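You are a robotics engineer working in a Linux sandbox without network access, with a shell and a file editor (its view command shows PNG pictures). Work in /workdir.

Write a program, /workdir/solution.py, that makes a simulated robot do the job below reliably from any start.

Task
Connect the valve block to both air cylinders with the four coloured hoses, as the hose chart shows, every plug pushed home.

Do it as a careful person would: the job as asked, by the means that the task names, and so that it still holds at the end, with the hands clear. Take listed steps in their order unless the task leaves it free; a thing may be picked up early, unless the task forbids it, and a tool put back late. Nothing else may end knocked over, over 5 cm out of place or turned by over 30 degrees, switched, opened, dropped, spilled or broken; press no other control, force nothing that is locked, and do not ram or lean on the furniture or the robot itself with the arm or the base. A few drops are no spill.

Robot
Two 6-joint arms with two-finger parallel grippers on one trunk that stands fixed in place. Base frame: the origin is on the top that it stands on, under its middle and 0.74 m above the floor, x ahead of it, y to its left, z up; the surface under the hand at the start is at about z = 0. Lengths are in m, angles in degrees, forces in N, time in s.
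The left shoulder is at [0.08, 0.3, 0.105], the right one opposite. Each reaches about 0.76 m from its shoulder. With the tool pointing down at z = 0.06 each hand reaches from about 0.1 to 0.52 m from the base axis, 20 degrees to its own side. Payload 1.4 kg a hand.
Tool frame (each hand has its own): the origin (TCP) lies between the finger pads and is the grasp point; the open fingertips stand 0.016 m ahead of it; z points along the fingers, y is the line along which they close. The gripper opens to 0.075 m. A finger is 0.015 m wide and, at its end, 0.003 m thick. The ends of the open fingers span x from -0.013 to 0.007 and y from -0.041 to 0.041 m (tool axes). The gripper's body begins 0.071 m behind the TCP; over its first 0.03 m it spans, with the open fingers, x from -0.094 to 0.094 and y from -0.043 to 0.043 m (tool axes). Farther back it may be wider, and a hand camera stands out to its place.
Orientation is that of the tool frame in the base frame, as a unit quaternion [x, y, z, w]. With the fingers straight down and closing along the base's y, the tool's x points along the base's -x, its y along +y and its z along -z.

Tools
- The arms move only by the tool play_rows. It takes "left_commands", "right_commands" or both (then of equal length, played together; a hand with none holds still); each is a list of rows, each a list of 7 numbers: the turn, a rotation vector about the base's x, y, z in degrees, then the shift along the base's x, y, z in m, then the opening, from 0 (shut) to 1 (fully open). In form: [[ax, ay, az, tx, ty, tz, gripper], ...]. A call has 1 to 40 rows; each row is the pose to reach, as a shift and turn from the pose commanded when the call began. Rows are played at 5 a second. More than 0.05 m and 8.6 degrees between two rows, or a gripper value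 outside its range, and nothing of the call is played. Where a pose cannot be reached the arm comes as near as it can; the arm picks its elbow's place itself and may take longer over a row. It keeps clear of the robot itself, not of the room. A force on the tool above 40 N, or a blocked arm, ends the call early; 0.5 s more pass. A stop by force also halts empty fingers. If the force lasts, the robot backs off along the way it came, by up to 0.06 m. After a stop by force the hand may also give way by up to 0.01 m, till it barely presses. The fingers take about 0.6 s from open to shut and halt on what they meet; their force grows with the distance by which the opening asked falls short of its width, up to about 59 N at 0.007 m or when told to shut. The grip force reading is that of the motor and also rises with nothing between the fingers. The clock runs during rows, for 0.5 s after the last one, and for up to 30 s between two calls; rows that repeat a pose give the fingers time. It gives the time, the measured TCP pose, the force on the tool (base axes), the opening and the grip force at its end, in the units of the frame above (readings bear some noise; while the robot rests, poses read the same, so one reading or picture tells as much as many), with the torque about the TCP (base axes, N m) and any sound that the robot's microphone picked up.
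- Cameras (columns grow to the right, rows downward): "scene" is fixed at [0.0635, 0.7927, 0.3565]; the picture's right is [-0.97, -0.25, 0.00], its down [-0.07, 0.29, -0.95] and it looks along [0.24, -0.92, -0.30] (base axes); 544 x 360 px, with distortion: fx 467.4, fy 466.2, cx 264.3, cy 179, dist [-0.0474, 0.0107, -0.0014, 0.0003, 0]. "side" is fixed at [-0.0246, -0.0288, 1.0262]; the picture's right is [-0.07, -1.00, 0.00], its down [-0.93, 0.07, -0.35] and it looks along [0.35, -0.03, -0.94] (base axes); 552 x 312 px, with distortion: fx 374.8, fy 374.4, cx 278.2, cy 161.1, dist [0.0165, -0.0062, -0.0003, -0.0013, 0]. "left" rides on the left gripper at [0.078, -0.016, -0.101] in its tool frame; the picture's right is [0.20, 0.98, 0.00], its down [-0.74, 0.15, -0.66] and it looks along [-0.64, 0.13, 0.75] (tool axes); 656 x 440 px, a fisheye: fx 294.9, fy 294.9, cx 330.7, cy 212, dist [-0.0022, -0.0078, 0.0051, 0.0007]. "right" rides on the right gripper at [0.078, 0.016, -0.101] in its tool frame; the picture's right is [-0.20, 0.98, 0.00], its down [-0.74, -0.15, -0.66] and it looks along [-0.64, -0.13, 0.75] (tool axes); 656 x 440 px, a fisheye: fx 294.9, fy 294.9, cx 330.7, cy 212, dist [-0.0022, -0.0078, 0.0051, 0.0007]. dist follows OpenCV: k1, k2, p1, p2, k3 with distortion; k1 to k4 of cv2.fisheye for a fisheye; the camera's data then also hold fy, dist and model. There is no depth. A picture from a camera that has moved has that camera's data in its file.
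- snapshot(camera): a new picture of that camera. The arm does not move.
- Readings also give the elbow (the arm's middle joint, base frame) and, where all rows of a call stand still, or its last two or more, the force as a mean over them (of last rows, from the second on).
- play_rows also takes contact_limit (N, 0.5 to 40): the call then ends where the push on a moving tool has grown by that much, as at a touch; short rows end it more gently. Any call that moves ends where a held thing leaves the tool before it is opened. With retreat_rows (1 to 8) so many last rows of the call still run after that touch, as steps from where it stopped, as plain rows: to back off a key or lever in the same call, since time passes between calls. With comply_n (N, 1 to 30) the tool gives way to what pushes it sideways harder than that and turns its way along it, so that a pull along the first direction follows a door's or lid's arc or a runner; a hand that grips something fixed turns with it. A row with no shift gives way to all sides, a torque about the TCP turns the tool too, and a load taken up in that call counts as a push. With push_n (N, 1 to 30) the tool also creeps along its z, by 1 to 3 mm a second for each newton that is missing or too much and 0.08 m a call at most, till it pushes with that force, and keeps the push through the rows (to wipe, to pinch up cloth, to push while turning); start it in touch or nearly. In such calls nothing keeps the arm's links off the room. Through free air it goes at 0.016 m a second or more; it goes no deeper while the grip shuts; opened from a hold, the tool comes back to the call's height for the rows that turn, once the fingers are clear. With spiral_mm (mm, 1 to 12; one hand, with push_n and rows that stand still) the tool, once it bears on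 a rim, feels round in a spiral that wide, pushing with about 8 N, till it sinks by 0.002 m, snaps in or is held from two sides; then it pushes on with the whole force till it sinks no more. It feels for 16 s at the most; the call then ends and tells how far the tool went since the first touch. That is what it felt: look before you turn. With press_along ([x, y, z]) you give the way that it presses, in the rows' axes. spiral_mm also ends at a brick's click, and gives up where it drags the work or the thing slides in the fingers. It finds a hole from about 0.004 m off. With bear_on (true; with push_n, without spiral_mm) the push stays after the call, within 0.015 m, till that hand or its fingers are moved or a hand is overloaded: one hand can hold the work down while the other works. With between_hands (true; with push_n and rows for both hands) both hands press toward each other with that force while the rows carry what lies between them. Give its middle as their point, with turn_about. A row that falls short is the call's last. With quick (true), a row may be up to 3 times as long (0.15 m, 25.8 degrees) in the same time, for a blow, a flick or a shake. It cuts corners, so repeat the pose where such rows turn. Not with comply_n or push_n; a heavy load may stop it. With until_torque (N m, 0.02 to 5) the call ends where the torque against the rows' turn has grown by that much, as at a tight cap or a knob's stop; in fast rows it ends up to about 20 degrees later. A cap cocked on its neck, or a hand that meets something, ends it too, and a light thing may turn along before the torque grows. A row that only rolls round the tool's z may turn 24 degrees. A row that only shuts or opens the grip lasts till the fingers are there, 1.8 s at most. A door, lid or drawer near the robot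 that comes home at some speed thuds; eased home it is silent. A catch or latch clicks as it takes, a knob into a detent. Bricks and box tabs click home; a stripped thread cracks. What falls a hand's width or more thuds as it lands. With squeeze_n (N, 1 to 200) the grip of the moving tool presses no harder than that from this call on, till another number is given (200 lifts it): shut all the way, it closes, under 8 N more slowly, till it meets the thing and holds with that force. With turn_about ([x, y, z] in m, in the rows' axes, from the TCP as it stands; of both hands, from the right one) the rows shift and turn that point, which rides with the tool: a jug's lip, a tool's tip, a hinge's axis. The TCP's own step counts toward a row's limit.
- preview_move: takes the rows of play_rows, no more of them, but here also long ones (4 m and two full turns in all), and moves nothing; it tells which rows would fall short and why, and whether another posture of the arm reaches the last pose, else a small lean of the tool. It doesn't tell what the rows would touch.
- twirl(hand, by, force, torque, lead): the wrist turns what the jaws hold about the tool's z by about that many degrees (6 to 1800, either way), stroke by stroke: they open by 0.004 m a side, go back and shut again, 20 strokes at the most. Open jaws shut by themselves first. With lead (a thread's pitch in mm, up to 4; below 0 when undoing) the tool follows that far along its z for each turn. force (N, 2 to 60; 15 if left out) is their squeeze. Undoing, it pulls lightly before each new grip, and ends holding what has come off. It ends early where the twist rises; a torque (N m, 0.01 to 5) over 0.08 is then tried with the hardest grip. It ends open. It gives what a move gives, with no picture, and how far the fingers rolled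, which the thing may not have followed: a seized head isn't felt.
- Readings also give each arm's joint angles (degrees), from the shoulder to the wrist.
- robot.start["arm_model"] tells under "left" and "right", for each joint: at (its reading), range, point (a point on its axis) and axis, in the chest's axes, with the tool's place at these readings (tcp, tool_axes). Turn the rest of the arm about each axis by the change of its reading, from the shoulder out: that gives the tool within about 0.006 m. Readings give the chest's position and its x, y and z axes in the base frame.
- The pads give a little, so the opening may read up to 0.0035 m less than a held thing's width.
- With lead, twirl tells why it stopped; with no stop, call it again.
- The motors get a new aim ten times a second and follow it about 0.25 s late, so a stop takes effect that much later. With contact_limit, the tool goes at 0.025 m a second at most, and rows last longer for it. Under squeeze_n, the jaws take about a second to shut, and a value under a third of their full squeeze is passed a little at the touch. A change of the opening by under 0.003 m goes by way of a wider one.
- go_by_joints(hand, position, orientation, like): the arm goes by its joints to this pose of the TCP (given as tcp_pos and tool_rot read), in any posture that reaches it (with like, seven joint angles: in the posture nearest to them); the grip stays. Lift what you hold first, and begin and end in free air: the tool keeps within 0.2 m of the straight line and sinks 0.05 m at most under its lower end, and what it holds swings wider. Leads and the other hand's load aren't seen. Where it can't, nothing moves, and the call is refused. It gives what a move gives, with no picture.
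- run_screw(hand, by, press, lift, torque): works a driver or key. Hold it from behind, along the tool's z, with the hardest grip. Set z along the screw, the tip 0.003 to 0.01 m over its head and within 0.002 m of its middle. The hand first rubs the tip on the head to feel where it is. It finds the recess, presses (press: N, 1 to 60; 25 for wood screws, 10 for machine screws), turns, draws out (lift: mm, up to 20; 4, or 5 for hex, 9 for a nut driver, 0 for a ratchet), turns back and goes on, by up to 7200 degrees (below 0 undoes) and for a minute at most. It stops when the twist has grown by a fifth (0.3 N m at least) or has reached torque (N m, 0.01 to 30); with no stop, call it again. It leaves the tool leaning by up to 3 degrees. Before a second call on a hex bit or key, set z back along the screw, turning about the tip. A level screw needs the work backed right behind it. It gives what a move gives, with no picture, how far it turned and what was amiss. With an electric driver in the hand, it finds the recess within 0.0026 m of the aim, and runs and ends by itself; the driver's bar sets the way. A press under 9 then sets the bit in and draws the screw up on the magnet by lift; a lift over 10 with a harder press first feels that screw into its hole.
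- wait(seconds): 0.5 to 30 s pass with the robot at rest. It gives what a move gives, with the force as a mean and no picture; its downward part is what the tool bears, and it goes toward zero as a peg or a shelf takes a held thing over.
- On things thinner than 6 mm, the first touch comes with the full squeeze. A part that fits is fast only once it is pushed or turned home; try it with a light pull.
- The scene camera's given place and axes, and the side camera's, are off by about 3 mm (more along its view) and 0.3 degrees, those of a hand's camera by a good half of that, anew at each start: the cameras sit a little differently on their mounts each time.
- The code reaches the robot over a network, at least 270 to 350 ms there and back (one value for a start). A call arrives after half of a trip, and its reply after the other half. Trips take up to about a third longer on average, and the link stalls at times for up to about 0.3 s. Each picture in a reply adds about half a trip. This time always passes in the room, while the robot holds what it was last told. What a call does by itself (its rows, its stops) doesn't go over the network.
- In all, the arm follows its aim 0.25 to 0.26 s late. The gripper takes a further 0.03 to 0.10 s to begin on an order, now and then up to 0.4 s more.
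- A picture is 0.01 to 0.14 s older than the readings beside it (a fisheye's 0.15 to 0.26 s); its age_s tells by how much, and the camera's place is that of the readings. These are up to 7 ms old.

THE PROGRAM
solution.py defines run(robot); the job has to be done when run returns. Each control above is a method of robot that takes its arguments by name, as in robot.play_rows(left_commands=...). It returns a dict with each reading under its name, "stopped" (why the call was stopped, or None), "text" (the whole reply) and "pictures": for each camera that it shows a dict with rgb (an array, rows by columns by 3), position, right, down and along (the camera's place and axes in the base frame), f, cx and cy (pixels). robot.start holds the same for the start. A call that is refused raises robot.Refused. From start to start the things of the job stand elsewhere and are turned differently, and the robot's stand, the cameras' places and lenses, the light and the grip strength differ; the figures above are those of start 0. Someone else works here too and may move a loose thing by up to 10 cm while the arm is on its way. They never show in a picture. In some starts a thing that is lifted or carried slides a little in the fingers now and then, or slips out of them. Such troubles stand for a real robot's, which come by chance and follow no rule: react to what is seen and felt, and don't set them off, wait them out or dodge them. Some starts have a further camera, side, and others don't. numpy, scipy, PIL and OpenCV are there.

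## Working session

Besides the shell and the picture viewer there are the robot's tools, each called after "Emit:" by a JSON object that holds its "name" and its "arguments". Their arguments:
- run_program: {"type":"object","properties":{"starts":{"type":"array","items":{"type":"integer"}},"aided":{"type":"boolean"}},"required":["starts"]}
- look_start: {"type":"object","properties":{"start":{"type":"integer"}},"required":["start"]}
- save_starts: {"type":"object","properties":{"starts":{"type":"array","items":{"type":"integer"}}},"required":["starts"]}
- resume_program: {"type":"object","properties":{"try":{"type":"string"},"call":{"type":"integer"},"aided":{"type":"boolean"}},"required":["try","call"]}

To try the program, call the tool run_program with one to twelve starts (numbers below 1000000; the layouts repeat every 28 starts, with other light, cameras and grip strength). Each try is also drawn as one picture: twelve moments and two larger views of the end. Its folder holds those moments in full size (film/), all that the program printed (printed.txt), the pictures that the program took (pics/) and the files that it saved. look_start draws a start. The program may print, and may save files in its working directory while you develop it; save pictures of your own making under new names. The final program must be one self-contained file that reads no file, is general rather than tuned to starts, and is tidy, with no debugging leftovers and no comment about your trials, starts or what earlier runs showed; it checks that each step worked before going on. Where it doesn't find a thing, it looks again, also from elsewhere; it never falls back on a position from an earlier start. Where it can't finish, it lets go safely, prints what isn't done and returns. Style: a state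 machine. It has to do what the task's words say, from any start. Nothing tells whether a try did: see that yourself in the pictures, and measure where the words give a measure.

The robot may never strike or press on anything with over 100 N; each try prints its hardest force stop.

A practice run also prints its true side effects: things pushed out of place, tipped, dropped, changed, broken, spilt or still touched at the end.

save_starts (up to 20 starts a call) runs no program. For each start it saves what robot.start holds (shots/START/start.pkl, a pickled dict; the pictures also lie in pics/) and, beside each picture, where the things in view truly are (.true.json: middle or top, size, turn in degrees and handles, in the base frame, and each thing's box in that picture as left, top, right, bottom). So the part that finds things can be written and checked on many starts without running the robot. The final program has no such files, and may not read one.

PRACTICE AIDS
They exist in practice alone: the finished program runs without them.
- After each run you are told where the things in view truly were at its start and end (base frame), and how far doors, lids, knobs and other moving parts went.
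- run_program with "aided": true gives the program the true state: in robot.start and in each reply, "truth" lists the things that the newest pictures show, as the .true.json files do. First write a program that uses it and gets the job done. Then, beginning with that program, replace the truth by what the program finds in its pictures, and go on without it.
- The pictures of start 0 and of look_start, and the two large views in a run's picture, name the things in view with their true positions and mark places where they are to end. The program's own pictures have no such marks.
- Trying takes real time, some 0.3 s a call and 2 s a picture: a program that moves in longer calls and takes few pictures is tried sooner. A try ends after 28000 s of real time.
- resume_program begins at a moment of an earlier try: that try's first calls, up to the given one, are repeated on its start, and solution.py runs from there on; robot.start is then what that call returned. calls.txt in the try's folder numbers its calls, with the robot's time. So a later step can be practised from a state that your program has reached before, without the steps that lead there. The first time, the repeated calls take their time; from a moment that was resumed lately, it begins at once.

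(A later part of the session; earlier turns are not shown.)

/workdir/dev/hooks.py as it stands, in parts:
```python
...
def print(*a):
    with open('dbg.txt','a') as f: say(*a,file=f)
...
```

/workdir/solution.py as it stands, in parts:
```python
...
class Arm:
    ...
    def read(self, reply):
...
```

Emit:
{"name": "run_program", "arguments": {"starts": [3036,3037,3038,3039,3040,3041,3042,3043,3044,3045,3046,3047]}}

```text
start 3036: the program ran to its end; ended at 1045 s after 480 calls; force stops 0; side effects: none; picture: runs/045_start3036/film.png
truly, at the start (base frame, m): yellow air hose middle [0.173, 0.234, 0.003]; yellow hose plug middle [0.233, 0.329, 0.008], turned -53.0 degrees; yellow hose plug middle [0.281, 0.265, 0.008], turned -53.0 degrees; blue air hose middle [0.238, 0.114, 0.003]; blue hose plug middle [0.308, 0.203, 0.008], turned -61.0 degrees; blue hose plug middle [0.348, 0.134, 0.008], turned -57.0 degrees; black air hose middle [0.23, 0.079, 0.005]; black hose plug middle [0.345, 0.07, 0.008], turned -115.0 degrees; black hose plug middle [0.307, 0.001, 0.007], turned -110.0 degrees; red air hose middle [0.222, -0.116, 0.003]; red hose plug middle [0.334, -0.104, 0.008], turned -105.0 degrees; red hose plug middle [0.314, -0.181, 0.008], turned -105.0 degrees; hose chart middle [0.564, 0.188, 0.133], turned -90.0 degrees; small yellow cylinder middle [0.31, 0.485, 0.035], turned -83.0 degrees; small yellow cylinder middle [0.215, 0.485, 0.035], turned -96.0 degrees; small yellow cylinder middle [0.385, 0.575, 0.035], turned -88.0 degrees
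truly, at the end (base frame, m): yellow air hose middle [0.305, -0.011, 0.023]; yellow hose plug middle [0.398, 0.092, 0.036], turned -90.0 degrees; yellow hose plug middle [0.398, -0.115, 0.036], turned -90.0 degrees; blue air hose middle [0.307, 0.232, 0.018]; blue hose plug middle [0.398, 0.335, 0.036], turned -90.0 degrees; blue hose plug middle [0.398, 0.128, 0.036], turned -90.0 degrees; black air hose middle [0.294, 0.012, 0.018]; black hose plug middle [0.398, 0.056, 0.036], turned -90.0 degrees; black hose plug middle [0.398, -0.035, 0.036], turned -91.0 degrees; red air hose middle [0.295, 0.211, 0.018]; red hose plug middle [0.398, 0.255, 0.036], turned -90.0 degrees; red hose plug middle [0.398, 0.164, 0.036], turned -90.0 degrees; small yellow cylinder middle [0.215, 0.485, 0.035], turned -96.0 degrees; small yellow cylinder middle [0.31, 0.485, 0.035], turned -83.0 degrees; small yellow cylinder middle [0.195, 0.575, 0.035], turned -86.0 degrees; small yellow cylinder middle [0.29, 0.575, 0.035], turned -93.0 degrees

start 3037: the program ran to its end; ended at 1119 s after 479 calls; force stops 0; side effects: none; picture: runs/045_start3037/film.png
truly, at the start (base frame, m): yellow air hose middle [0.248, 0.23, 0.003]; yellow hose plug middle [0.321, 0.316, 0.008], turned -61.0 degrees; yellow hose plug middle [0.36, 0.246, 0.008], turned -61.0 degrees; blue air hose middle [0.235, 0.074, 0.003]; blue hose plug middle [0.319, 0.15, 0.008], turned -69.0 degrees; blue hose plug middle [0.348, 0.075, 0.008], turned -69.0 degrees; black air hose middle [0.245, -0.106, 0.003]; black hose plug middle [0.333, -0.035, 0.008], turned -72.0 degrees; black hose plug middle [0.358, -0.11, 0.008], turned -71.0 degrees; red air hose middle [0.228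, -0.201, 0.003]; red hose plug middle [0.337, -0.172, 0.008], turned -96.0 degrees; red hose plug middle [0.329, -0.251, 0.008], turned -96.0 degrees; small yellow cylinder middle [0.31, 0.385, 0.035], turned -83.0 degrees; small yellow cylinder middle [0.385, 0.475, 0.035], turned -88.0 degrees; small yellow cylinder middle [0.215, 0.385, 0.035], turned -96.0 degrees; small yellow cylinder middle [0.29, 0.475, 0.035], turned -93.0 degrees
truly, at the end (base frame, m): yellow air hose middle [0.306, -0.109, 0.023]; yellow hose plug middle [0.398, -0.008, 0.036], turned -90.0 degrees; yellow hose plug middle [0.398, -0.215, 0.036], turned -90.0 degrees; blue air hose middle [0.306, 0.132, 0.018]; blue hose plug middle [0.398, 0.235, 0.036], turned -90.0 degrees; blue hose plug middle [0.398, 0.028, 0.036], turned -90.0 degrees; black air hose middle [0.295, -0.09, 0.017]; black hose plug middle [0.398, -0.044, 0.036], turned -90.0 degrees; black hose plug middle [0.398, -0.135, 0.036], turned -90.0 degrees; red air hose middle [0.295, 0.11, 0.018]; red hose plug middle [0.398, 0.155, 0.036], turned -90.0 degrees; red hose plug middle [0.398, 0.064, 0.036], turned -90.0 degrees; small yellow cylinder middle [0.215, 0.385, 0.035], turned -96.0 degrees; small yellow cylinder middle [0.31, 0.385, 0.035], turned -83.0 degrees; small yellow cylinder middle [0.195, 0.475, 0.035], turned -86.0 degrees; small yellow cylinder middle [0.29, 0.475, 0.035], turned -93.0 degrees

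start 3038: the program ran to its end; ended at 999 s after 439 calls; force stops 0; side effects: none; picture: runs/045_start3038/film.png
truly, at the start (base frame, m): yellow air hose middle [0.224, 0.133, 0.003]; yellow hose plug middle [0.337, 0.137, 0.008], turned -109.0 degrees; yellow hose plug middle [0.311, 0.062, 0.008], turned -109.0 degrees; blue air hose middle [0.221, 0.002, 0.003]; blue hose plug middle [0.333, 0.015, 0.008], turned -104.0 degrees; blue hose plug middle [0.313, -0.063, 0.008], turned -104.0 degrees; black air hose middle [0.293, -0.187, 0.003]; black hose plug middle [0.38, -0.115, 0.008], turned -71.0 degrees; black hose plug middle [0.406, -0.191, 0.008], turned -71.0 degrees; red air hose middle [0.202, -0.329, 0.003]; red hose plug middle [0.295, -0.265, 0.008], turned -76.0 degrees; red hose plug middle [0.313, -0.343, 0.008], turned -76.0 degrees; small yellow cylinder middle [0.36, 0.285, 0.035], turned -83.0 degrees; small yellow cylinder middle [0.435, 0.375, 0.035], turned -88.0 degrees; small yellow cylinder middle [0.34, 0.375, 0.035], turned -93.0 degrees; small yellow cylinder middle [0.265, 0.285, 0.035], turned -96.0 degrees
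truly, at the end (base frame, m): yellow air hose middle [0.356, -0.208, 0.023]; yellow hose plug middle [0.448, -0.108, 0.036], turned -90.0 degrees; yellow hose plug middle [0.448, -0.315, 0.036], turned -90.0 degrees; blue air hose middle [0.356, 0.032, 0.018]; blue hose plug middle [0.448, 0.135, 0.036], turned -90.0 degrees; blue hose plug middle [0.448, -0.072, 0.036], turned -90.0 degrees; black air hose middle [0.345, -0.19, 0.018]; black hose plug middle [0.448, -0.144, 0.036], turned -89.0 degrees; black hose plug middle [0.448, -0.235, 0.036], turned -90.0 degrees; red air hose middle [0.345, 0.011, 0.018]; red hose plug middle [0.448, 0.055, 0.036], turned -90.0 degrees; red hose plug middle [0.448, -0.036, 0.036], turned -90.0 degrees; small yellow cylinder middle [0.245, 0.375, 0.035], turned -86.0 degrees; small yellow cylinder middle [0.265, 0.285, 0.035], turned -96.0 degrees; small yellow cylinder middle [0.34, 0.375, 0.035], turned -93.0 degrees; small yellow cylinder middle [0.36, 0.285, 0.035], turned -83.0 degrees

start 3039: the program ran to its end; ended at 1009 s after 437 calls; force stops 0; side effects: none; picture: runs/045_start3039/film.png
truly, at the start (base frame, m): yellow air hose middle [0.205, 0.226, 0.003]; yellow hose plug middle [0.317, 0.236, 0.008], turned -106.0 degrees; yellow hose plug middle [0.296, 0.159, 0.008], turned -106.0 degrees; blue air hose middle [0.199, 0.042, 0.003]; blue hose plug middle [0.29, 0.109, 0.008], turned -74.0 degrees; blue hose plug middle [0.312, 0.032, 0.008], turned -74.0 degrees; black air hose middle [0.253, -0.066, 0.003]; black hose plug middle [0.354, -0.017, 0.008], turned -85.0 degrees; black hose plug middle [0.361, -0.097, 0.008], turned -85.0 degrees; red air hose middle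 [0.159, -0.111, 0.004]; red hose plug middle [0.253, -0.049, 0.008], turned -78.0 degrees; red hose plug middle [0.27, -0.127, 0.008], turned -78.0 degrees; small yellow cylinder middle [0.31, 0.385, 0.035], turned -83.0 degrees; small yellow cylinder middle [0.385, 0.475, 0.035], turned -88.0 degrees; small yellow cylinder middle [0.215, 0.385, 0.035], turned -96.0 degrees; small yellow cylinder middle [0.29, 0.475, 0.035], turned -93.0 degrees
truly, at the end (base frame, m): yellow air hose middle [0.307, -0.107, 0.022]; yellow hose plug middle [0.398, -0.008, 0.036], turned -90.0 degrees; yellow hose plug middle [0.398, -0.215, 0.036], turned -89.0 degrees; blue air hose middle [0.307, 0.132, 0.018]; blue hose plug middle [0.398, 0.235, 0.036], turned -90.0 degrees; blue hose plug middle [0.398, 0.028, 0.036], turned -90.0 degrees; black air hose middle [0.295, -0.092, 0.017]; black hose plug middle [0.398, -0.044, 0.036], turned -90.0 degrees; black hose plug middle [0.398, -0.135, 0.036], turned -90.0 degrees; red air hose middle [0.295, 0.11, 0.018]; red hose plug middle [0.398, 0.155, 0.036], turned -90.0 degrees; red hose plug middle [0.398, 0.064, 0.036], turned -90.0 degrees; small yellow cylinder middle [0.215, 0.385, 0.035], turned -96.0 degrees; small yellow cylinder middle [0.31, 0.385, 0.035], turned -83.0 degrees; small yellow cylinder middle [0.195, 0.475, 0.035], turned -86.0 degrees; small yellow cylinder middle [0.29, 0.475, 0.035], turned -93.0 degrees

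start 3040: the program ran to its end; ended at 1064 s after 475 calls; force stops 0; side effects: none; picture: runs/045_start3040/film.png
truly, at the start (base frame, m): yellow air hose middle [0.245, 0.204, 0.003]; yellow hose plug middle [0.336, 0.27, 0.008], turned -75.0 degrees; yellow hose plug middle [0.357, 0.192, 0.008], turned -75.0 degrees; blue air hose middle [0.23, -0.063, 0.003]; blue hose plug middle [0.34, -0.037, 0.008], turned -97.0 degrees; blue hose plug middle [0.33, -0.116, 0.008], turned -97.0 degrees; black air hose middle [0.19, -0.107, 0.004]; black hose plug middle [0.299, -0.079, 0.007], turned -97.0 degrees; black hose plug middle [0.291, -0.159, 0.007], turned -96.0 degrees; red air hose middle [0.249, -0.246, 0.003]; red hose plug middle [0.354, -0.205, 0.008], turned -90.0 degrees; red hose plug middle [0.355, -0.285, 0.008], turned -90.0 degrees; small yellow cylinder middle [0.31, 0.335, 0.035], turned -83.0 degrees; small yellow cylinder middle [0.385, 0.425, 0.035], turned -88.0 degrees; small yellow cylinder middle [0.29, 0.425, 0.035], turned -93.0 degrees; small yellow cylinder middle [0.215, 0.335, 0.035], turned -96.0 degrees
truly, at the end (base frame, m): yellow air hose middle [0.305, -0.161, 0.023]; yellow hose plug middle [0.398, -0.058, 0.036], turned -90.0 degrees; yellow hose plug middle [0.398, -0.265, 0.036], turned -90.0 degrees; blue air hose middle [0.307, 0.081, 0.017]; blue hose plug middle [0.398, 0.185, 0.036], turned -90.0 degrees; blue hose plug middle [0.398, -0.022, 0.036], turned -90.0 degrees; black air hose middle [0.295, -0.14, 0.017]; black hose plug middle [0.398, -0.094, 0.036], turned -90.0 degrees; black hose plug middle [0.398, -0.185, 0.036], turned -90.0 degrees; red air hose middle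 [0.295, 0.06, 0.018]; red hose plug middle [0.398, 0.105, 0.036], turned -90.0 degrees; red hose plug middle [0.398, 0.014, 0.036], turned -90.0 degrees; small yellow cylinder middle [0.215, 0.335, 0.035], turned -96.0 degrees; small yellow cylinder middle [0.195, 0.425, 0.035], turned -86.0 degrees; small yellow cylinder middle [0.31, 0.335, 0.035], turned -83.0 degrees; small yellow cylinder middle [0.29, 0.425, 0.035], turned -93.0 degrees

start 3041: the program ran to its end; ended at 861 s after 387 calls; force stops 0; side effects: none; picture: runs/045_start3041/film.png
truly, at the start (base frame, m): yellow air hose middle [0.241, 0.393, 0.003]; yellow hose plug middle [0.353, 0.41, 0.008], turned -102.0 degrees; yellow hose plug middle [0.336, 0.332, 0.008], turned -102.0 degrees; blue air hose middle [0.19, 0.181, 0.003]; blue hose plug middle [0.284, 0.242, 0.008], turned -78.0 degrees; blue hose plug middle [0.301, 0.164, 0.008], turned -78.0 degrees; black air hose middle [0.244, -0.026, 0.003]; black hose plug middle [0.322, 0.054, 0.008], turned -65.0 degrees; black hose plug middle [0.356, -0.018, 0.008], turned -65.0 degrees; red air hose middle [0.163, -0.065, 0.004]; red hose plug middle [0.221, 0.032, 0.008], turned -51.0 degrees; red hose plug middle [0.27, -0.029, 0.008], turned -53.0 degrees; small yellow cylinder middle [0.31, 0.485, 0.035], turned -83.0 degrees; hose chart middle [0.579, 0.125, 0.133], turned -88.0 degrees; small yellow cylinder middle [0.215, 0.485, 0.035], turned -96.0 degrees; small yellow cylinder middle [0.385, 0.575, 0.035], turned -88.0 degrees
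truly, at the end (base frame, m): yellow air hose middle [0.305, -0.01, 0.023]; yellow hose plug middle [0.398, 0.092, 0.036], turned -90.0 degrees; yellow hose plug middle [0.398, -0.115, 0.036], turned -90.0 degrees; blue air hose middle [0.307, 0.233, 0.018]; blue hose plug middle [0.398, 0.335, 0.036], turned -90.0 degrees; blue hose plug middle [0.398, 0.128, 0.036], turned -90.0 degrees; black air hose middle [0.294, 0.011, 0.017]; black hose plug middle [0.397, 0.056, 0.036], turned -90.0 degrees; black hose plug middle [0.398, -0.035, 0.036], turned -90.0 degrees; red air hose middle [0.295, 0.21, 0.018]; red hose plug middle [0.398, 0.255, 0.036], turned -90.0 degrees; red hose plug middle [0.398, 0.164, 0.036], turned -90.0 degrees; small yellow cylinder middle [0.215, 0.485, 0.035], turned -96.0 degrees; small yellow cylinder middle [0.31, 0.485, 0.035], turned -83.0 degrees; small yellow cylinder middle [0.195, 0.575, 0.035], turned -86.0 degrees; small yellow cylinder middle [0.29, 0.575, 0.035], turned -93.0 degrees

start 3042: the program ran to its end; ended at 1048 s after 461 calls; force stops 0; side effects: none; picture: runs/045_start3042/film.png
truly, at the start (base frame, m): yellow air hose middle [0.238, 0.254, 0.003]; yellow hose plug middle [0.351, 0.262, 0.008], turned -107.0 degrees; yellow hose plug middle [0.327, 0.186, 0.008], turned -107.0 degrees; blue air hose middle [0.24, 0.093, 0.003]; blue hose plug middle [0.348, 0.127, 0.008], turned -93.0 degrees; blue hose plug middle [0.343, 0.047, 0.008], turned -93.0 degrees; black air hose middle [0.232, -0.115, 0.003]; black hose plug middle [0.328, -0.056, 0.008], turned -79.0 degrees; black hose plug middle [0.343, -0.135, 0.008], turned -79.0 degrees; red air hose middle [0.193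, -0.245, 0.003]; red hose plug middle [0.305, -0.233, 0.008], turned -105.0 degrees; red hose plug middle [0.284, -0.311, 0.008], turned -105.0 degrees; small yellow cylinder middle [0.31, 0.335, 0.035], turned -83.0 degrees; small yellow cylinder middle [0.385, 0.425, 0.035], turned -88.0 degrees; small yellow cylinder middle [0.29, 0.425, 0.035], turned -93.0 degrees; small yellow cylinder middle [0.215, 0.335, 0.035], turned -96.0 degrees
truly, at the end (base frame, m): yellow air hose middle [0.305, -0.16, 0.023]; yellow hose plug middle [0.398, -0.058, 0.036], turned -90.0 degrees; yellow hose plug middle [0.398, -0.265, 0.036], turned -90.0 degrees; blue air hose middle [0.306, 0.082, 0.018]; blue hose plug middle [0.398, 0.185, 0.036], turned -90.0 degrees; blue hose plug middle [0.398, -0.022, 0.036], turned -90.0 degrees; black air hose middle [0.295, -0.139, 0.017]; black hose plug middle [0.398, -0.094, 0.036], turned -90.0 degrees; black hose plug middle [0.398, -0.185, 0.036], turned -90.0 degrees; red air hose middle [0.295, 0.058, 0.019]; red hose plug middle [0.398, 0.105, 0.036], turned -90.0 degrees; red hose plug middle [0.398, 0.014, 0.036], turned -90.0 degrees; small yellow cylinder middle [0.215, 0.335, 0.035], turned -96.0 degrees; small yellow cylinder middle [0.195, 0.425, 0.035], turned -86.0 degrees; small yellow cylinder middle [0.31, 0.335, 0.035], turned -83.0 degrees; small yellow cylinder middle [0.29, 0.425, 0.035], turned -93.0 degrees

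start 3043: the program ran to its end; ended at 1018 s after 456 calls; force stops 0; side effects: none; picture: runs/045_start3043/film.png
truly, at the start (base frame, m): yellow air hose middle [0.216, 0.302, 0.003]; yellow hose plug middle [0.329, 0.298, 0.008], turned -113.0 degrees; yellow hose plug middle [0.298, 0.224, 0.008], turned -113.0 degrees; blue air hose middle [0.218, 0.071, 0.003]; blue hose plug middle [0.329, 0.094, 0.008], turned -99.0 degrees; blue hose plug middle [0.316, 0.015, 0.008], turned -99.0 degrees; black air hose middle [0.188, -0.123, 0.003]; black hose plug middle [0.27, -0.045, 0.008], turned -67.0 degrees; black hose plug middle [0.301, -0.119, 0.008], turned -67.0 degrees; red air hose middle [0.261, -0.213, 0.003]; red hose plug middle [0.37, -0.185, 0.008], turned -96.0 degrees; red hose plug middle [0.362, -0.264, 0.008], turned -96.0 degrees; small yellow cylinder middle [0.31, 0.385, 0.035], turned -83.0 degrees; small yellow cylinder middle [0.385, 0.475, 0.035], turned -88.0 degrees; small yellow cylinder middle [0.215, 0.385, 0.035], turned -96.0 degrees; small yellow cylinder middle [0.29, 0.475, 0.035], turned -93.0 degrees
truly, at the end (base frame, m): yellow air hose middle [0.305, -0.111, 0.023]; yellow hose plug middle [0.398, -0.008, 0.036], turned -90.0 degrees; yellow hose plug middle [0.398, -0.215, 0.036], turned -90.0 degrees; blue air hose middle [0.307, 0.132, 0.018]; blue hose plug middle [0.398, 0.235, 0.036], turned -90.0 degrees; blue hose plug middle [0.398, 0.028, 0.036], turned -90.0 degrees; black air hose middle [0.295, -0.09, 0.017]; black hose plug middle [0.398, -0.044, 0.036], turned -90.0 degrees; black hose plug middle [0.398, -0.135, 0.036], turned -90.0 degrees; red air hose middle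 [0.295, 0.108, 0.018]; red hose plug middle [0.398, 0.155, 0.036], turned -90.0 degrees; red hose plug middle [0.398, 0.064, 0.036], turned -90.0 degrees; small yellow cylinder middle [0.215, 0.385, 0.035], turned -96.0 degrees; small yellow cylinder middle [0.31, 0.385, 0.035], turned -83.0 degrees; small yellow cylinder middle [0.195, 0.475, 0.035], turned -86.0 degrees; small yellow cylinder middle [0.29, 0.475, 0.035], turned -93.0 degrees

start 3044: the program ran to its end; ended at 866 s after 391 calls; force stops 0; side effects: none; picture: runs/045_start3044/film.png
truly, at the start (base frame, m): yellow air hose middle [0.162, 0.17, 0.003]; yellow hose plug middle [0.245, 0.246, 0.008], turned -69.0 degrees; yellow hose plug middle [0.274, 0.171, 0.008], turned -69.0 degrees; blue air hose middle [0.216, 0.038, 0.003]; blue hose plug middle [0.298, 0.114, 0.008], turned -68.0 degrees; blue hose plug middle [0.329, 0.04, 0.008], turned -68.0 degrees; black air hose middle [0.254, -0.098, 0.003]; black hose plug middle [0.347, -0.035, 0.008], turned -77.0 degrees; black hose plug middle [0.365, -0.113, 0.008], turned -77.0 degrees; red air hose middle [0.253, -0.267, 0.003]; red hose plug middle [0.329, -0.184, 0.008], turned -63.0 degrees; red hose plug middle [0.365, -0.255, 0.008], turned -63.0 degrees; small yellow cylinder middle [0.31, 0.385, 0.035], turned -83.0 degrees; small yellow cylinder middle [0.385, 0.475, 0.035], turned -88.0 degrees; small yellow cylinder middle [0.215, 0.385, 0.035], turned -96.0 degrees; small yellow cylinder middle [0.29, 0.475, 0.035], turned -93.0 degrees
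truly, at the end (base frame, m): yellow air hose middle [0.305, -0.11, 0.023]; yellow hose plug middle [0.398, -0.008, 0.036], turned -90.0 degrees; yellow hose plug middle [0.398, -0.215, 0.036], turned -90.0 degrees; blue air hose middle [0.307, 0.132, 0.018]; blue hose plug middle [0.398, 0.235, 0.036], turned -90.0 degrees; blue hose plug middle [0.398, 0.028, 0.036], turned -90.0 degrees; black air hose middle [0.295, -0.089, 0.018]; black hose plug middle [0.398, -0.044, 0.036], turned -90.0 degrees; black hose plug middle [0.398, -0.135, 0.036], turned -90.0 degrees; red air hose middle [0.295, 0.11, 0.018]; red hose plug middle [0.398, 0.155, 0.036], turned -90.0 degrees; red hose plug middle [0.398, 0.064, 0.036], turned -90.0 degrees; small yellow cylinder middle [0.215, 0.385, 0.035], turned -96.0 degrees; small yellow cylinder middle [0.31, 0.385, 0.035], turned -83.0 degrees; small yellow cylinder middle [0.195, 0.475, 0.035], turned -86.0 degrees; small yellow cylinder middle [0.29, 0.475, 0.035], turned -93.0 degrees

start 3045: the program ran to its end; ended at 1122 s after 504 calls; force stops 0; side effects: none; picture: runs/045_start3045/film.png
truly, at the start (base frame, m): yellow air hose middle [0.184, 0.259, 0.003]; yellow hose plug middle [0.297, 0.266, 0.008], turned -107.0 degrees; yellow hose plug middle [0.273, 0.19, 0.008], turned -107.0 degrees; blue air hose middle [0.162, -0.069, 0.004]; blue hose plug middle [0.237, 0.011, 0.007], turned -64.0 degrees; blue hose plug middle [0.278, -0.061, 0.007], turned -70.0 degrees; black air hose middle [0.239, -0.041, 0.005]; black hose plug middle [0.336, 0.021, 0.008], turned -81.0 degrees; black hose plug middle [0.349, -0.058, 0.008], turned -81.0 degrees; red air hose middle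 [0.113, -0.093, 0.003]; red hose plug middle [0.217, -0.052, 0.008], turned -86.0 degrees; red hose plug middle [0.219, -0.128, 0.008], turned -88.0 degrees; small yellow cylinder middle [0.31, 0.385, 0.035], turned -83.0 degrees; small yellow cylinder middle [0.385, 0.475, 0.035], turned -88.0 degrees; small yellow cylinder middle [0.215, 0.385, 0.035], turned -96.0 degrees; small yellow cylinder middle [0.29, 0.475, 0.035], turned -93.0 degrees
truly, at the end (base frame, m): yellow air hose middle [0.306, -0.109, 0.024]; yellow hose plug middle [0.398, -0.008, 0.036], turned -90.0 degrees; yellow hose plug middle [0.398, -0.215, 0.036], turned -91.0 degrees; blue air hose middle [0.31, 0.119, 0.016]; blue hose plug middle [0.398, 0.235, 0.036], turned -89.0 degrees; blue hose plug middle [0.398, 0.028, 0.036], turned -90.0 degrees; black air hose middle [0.343, -0.033, 0.03]; black hose plug middle [0.398, -0.044, 0.036], turned 89.0 degrees; black hose plug middle [0.398, -0.135, 0.036], turned 89.0 degrees; red air hose middle [0.335, 0.052, 0.025]; red hose plug middle [0.398, 0.155, 0.036], turned -89.0 degrees; red hose plug middle [0.398, 0.064, 0.036], turned -90.0 degrees; small yellow cylinder middle [0.215, 0.385, 0.035], turned -96.0 degrees; small yellow cylinder middle [0.31, 0.385, 0.035], turned -83.0 degrees; small yellow cylinder middle [0.195, 0.475, 0.035], turned -86.0 degrees; small yellow cylinder middle [0.29, 0.475, 0.035], turned -93.0 degrees

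start 3046: the program ran to its end; ended at 1129 s after 465 calls; force stops 0; side effects: none; picture: runs/045_start3046/film.png
truly, at the start (base frame, m): yellow air hose middle [0.187, 0.197, 0.003]; yellow hose plug middle [0.299, 0.187, 0.008], turned -116.0 degrees; yellow hose plug middle [0.264, 0.115, 0.008], turned -116.0 degrees; blue air hose middle [0.247, -0.083, 0.005]; blue hose plug middle [0.367, -0.083, 0.007], turned -109.0 degrees; blue hose plug middle [0.32, -0.168, 0.007], turned -115.0 degrees; black air hose middle [0.216, -0.164, 0.003]; black hose plug middle [0.32, -0.116, 0.008], turned -88.0 degrees; black hose plug middle [0.323, -0.203, 0.008], turned -89.0 degrees; red air hose middle [0.244, -0.384, 0.003]; red hose plug middle [0.335, -0.317, 0.008], turned -74.0 degrees; red hose plug middle [0.356, -0.394, 0.008], turned -74.0 degrees; small yellow cylinder middle [0.385, 0.375, 0.035], turned -88.0 degrees; small yellow cylinder middle [0.31, 0.285, 0.035], turned -83.0 degrees; small yellow cylinder middle [0.29, 0.375, 0.035], turned -93.0 degrees; small yellow cylinder middle [0.215, 0.285, 0.035], turned -96.0 degrees
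truly, at the end (base frame, m): yellow air hose middle [0.305, -0.211, 0.023]; yellow hose plug middle [0.398, -0.108, 0.036], turned -90.0 degrees; yellow hose plug middle [0.398, -0.315, 0.036], turned -90.0 degrees; blue air hose middle [0.307, 0.033, 0.018]; blue hose plug middle [0.398, 0.135, 0.036], turned -90.0 degrees; blue hose plug middle [0.398, -0.072, 0.036], turned -90.0 degrees; black air hose middle [0.295, -0.192, 0.017]; black hose plug middle [0.398, -0.144, 0.036], turned -90.0 degrees; black hose plug middle [0.398, -0.235, 0.036], turned -90.0 degrees; red air hose middle [0.299, 0.004, 0.034]; red hose plug middle [0.398, -0.036, 0.036], turned 95.0 degrees; red hose plug middle [0.398, 0.055, 0.036], turned -90.0 degrees; small yellow cylinder middle [0.195, 0.375, 0.035], turned -86.0 degrees; small yellow cylinder middle [0.29, 0.375, 0.035], turned -93.0 degrees; small yellow cylinder middle [0.215, 0.285, 0.035], turned -96.0 degrees; small yellow cylinder middle [0.31, 0.285, 0.035], turned -83.0 degrees

start 3047: the program ran to its end; ended at 955 s after 411 calls; force stops 0; side effects: none; picture: runs/045_start3047/film.png
truly, at the start (base frame, m): yellow air hose middle [0.241, 0.221, 0.003]; yellow hose plug middle [0.348, 0.256, 0.008], turned -93.0 degrees; yellow hose plug middle [0.344, 0.176, 0.008], turned -93.0 degrees; blue air hose middle [0.193, 0.056, 0.003]; blue hose plug middle [0.265, 0.143, 0.008], turned -60.0 degrees; blue hose plug middle [0.305, 0.074, 0.008], turned -60.0 degrees; black air hose middle [0.239, -0.029, 0.003]; black hose plug middle [0.35, -0.011, 0.008], turned -102.0 degrees; black hose plug middle [0.334, -0.089, 0.008], turned -102.0 degrees; red air hose middle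 [0.183, -0.22, 0.003]; red hose plug middle [0.27, -0.149, 0.008], turned -72.0 degrees; red hose plug middle [0.295, -0.224, 0.008], turned -71.0 degrees; small yellow cylinder middle [0.31, 0.385, 0.035], turned -83.0 degrees; small yellow cylinder middle [0.385, 0.475, 0.035], turned -88.0 degrees; small yellow cylinder middle [0.215, 0.385, 0.035], turned -96.0 degrees; small yellow cylinder middle [0.29, 0.475, 0.035], turned -93.0 degrees
truly, at the end (base frame, m): yellow air hose middle [0.305, -0.11, 0.023]; yellow hose plug middle [0.398, -0.008, 0.036], turned -90.0 degrees; yellow hose plug middle [0.398, -0.215, 0.036], turned -90.0 degrees; blue air hose middle [0.307, 0.131, 0.018]; blue hose plug middle [0.398, 0.235, 0.036], turned -90.0 degrees; blue hose plug middle [0.398, 0.028, 0.036], turned -90.0 degrees; black air hose middle [0.295, -0.091, 0.017]; black hose plug middle [0.398, -0.044, 0.036], turned -90.0 degrees; black hose plug middle [0.398, -0.135, 0.036], turned -90.0 degrees; red air hose middle [0.295, 0.109, 0.018]; red hose plug middle [0.398, 0.155, 0.036], turned -90.0 degrees; red hose plug middle [0.398, 0.064, 0.036], turned -90.0 degrees; small yellow cylinder middle [0.215, 0.385, 0.035], turned -96.0 degrees; small yellow cylinder middle [0.31, 0.385, 0.035], turned -83.0 degrees; small yellow cylinder middle [0.195, 0.475, 0.035], turned -86.0 degrees; small yellow cylinder middle [0.29, 0.475, 0.035], turned -93.0 degrees
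```

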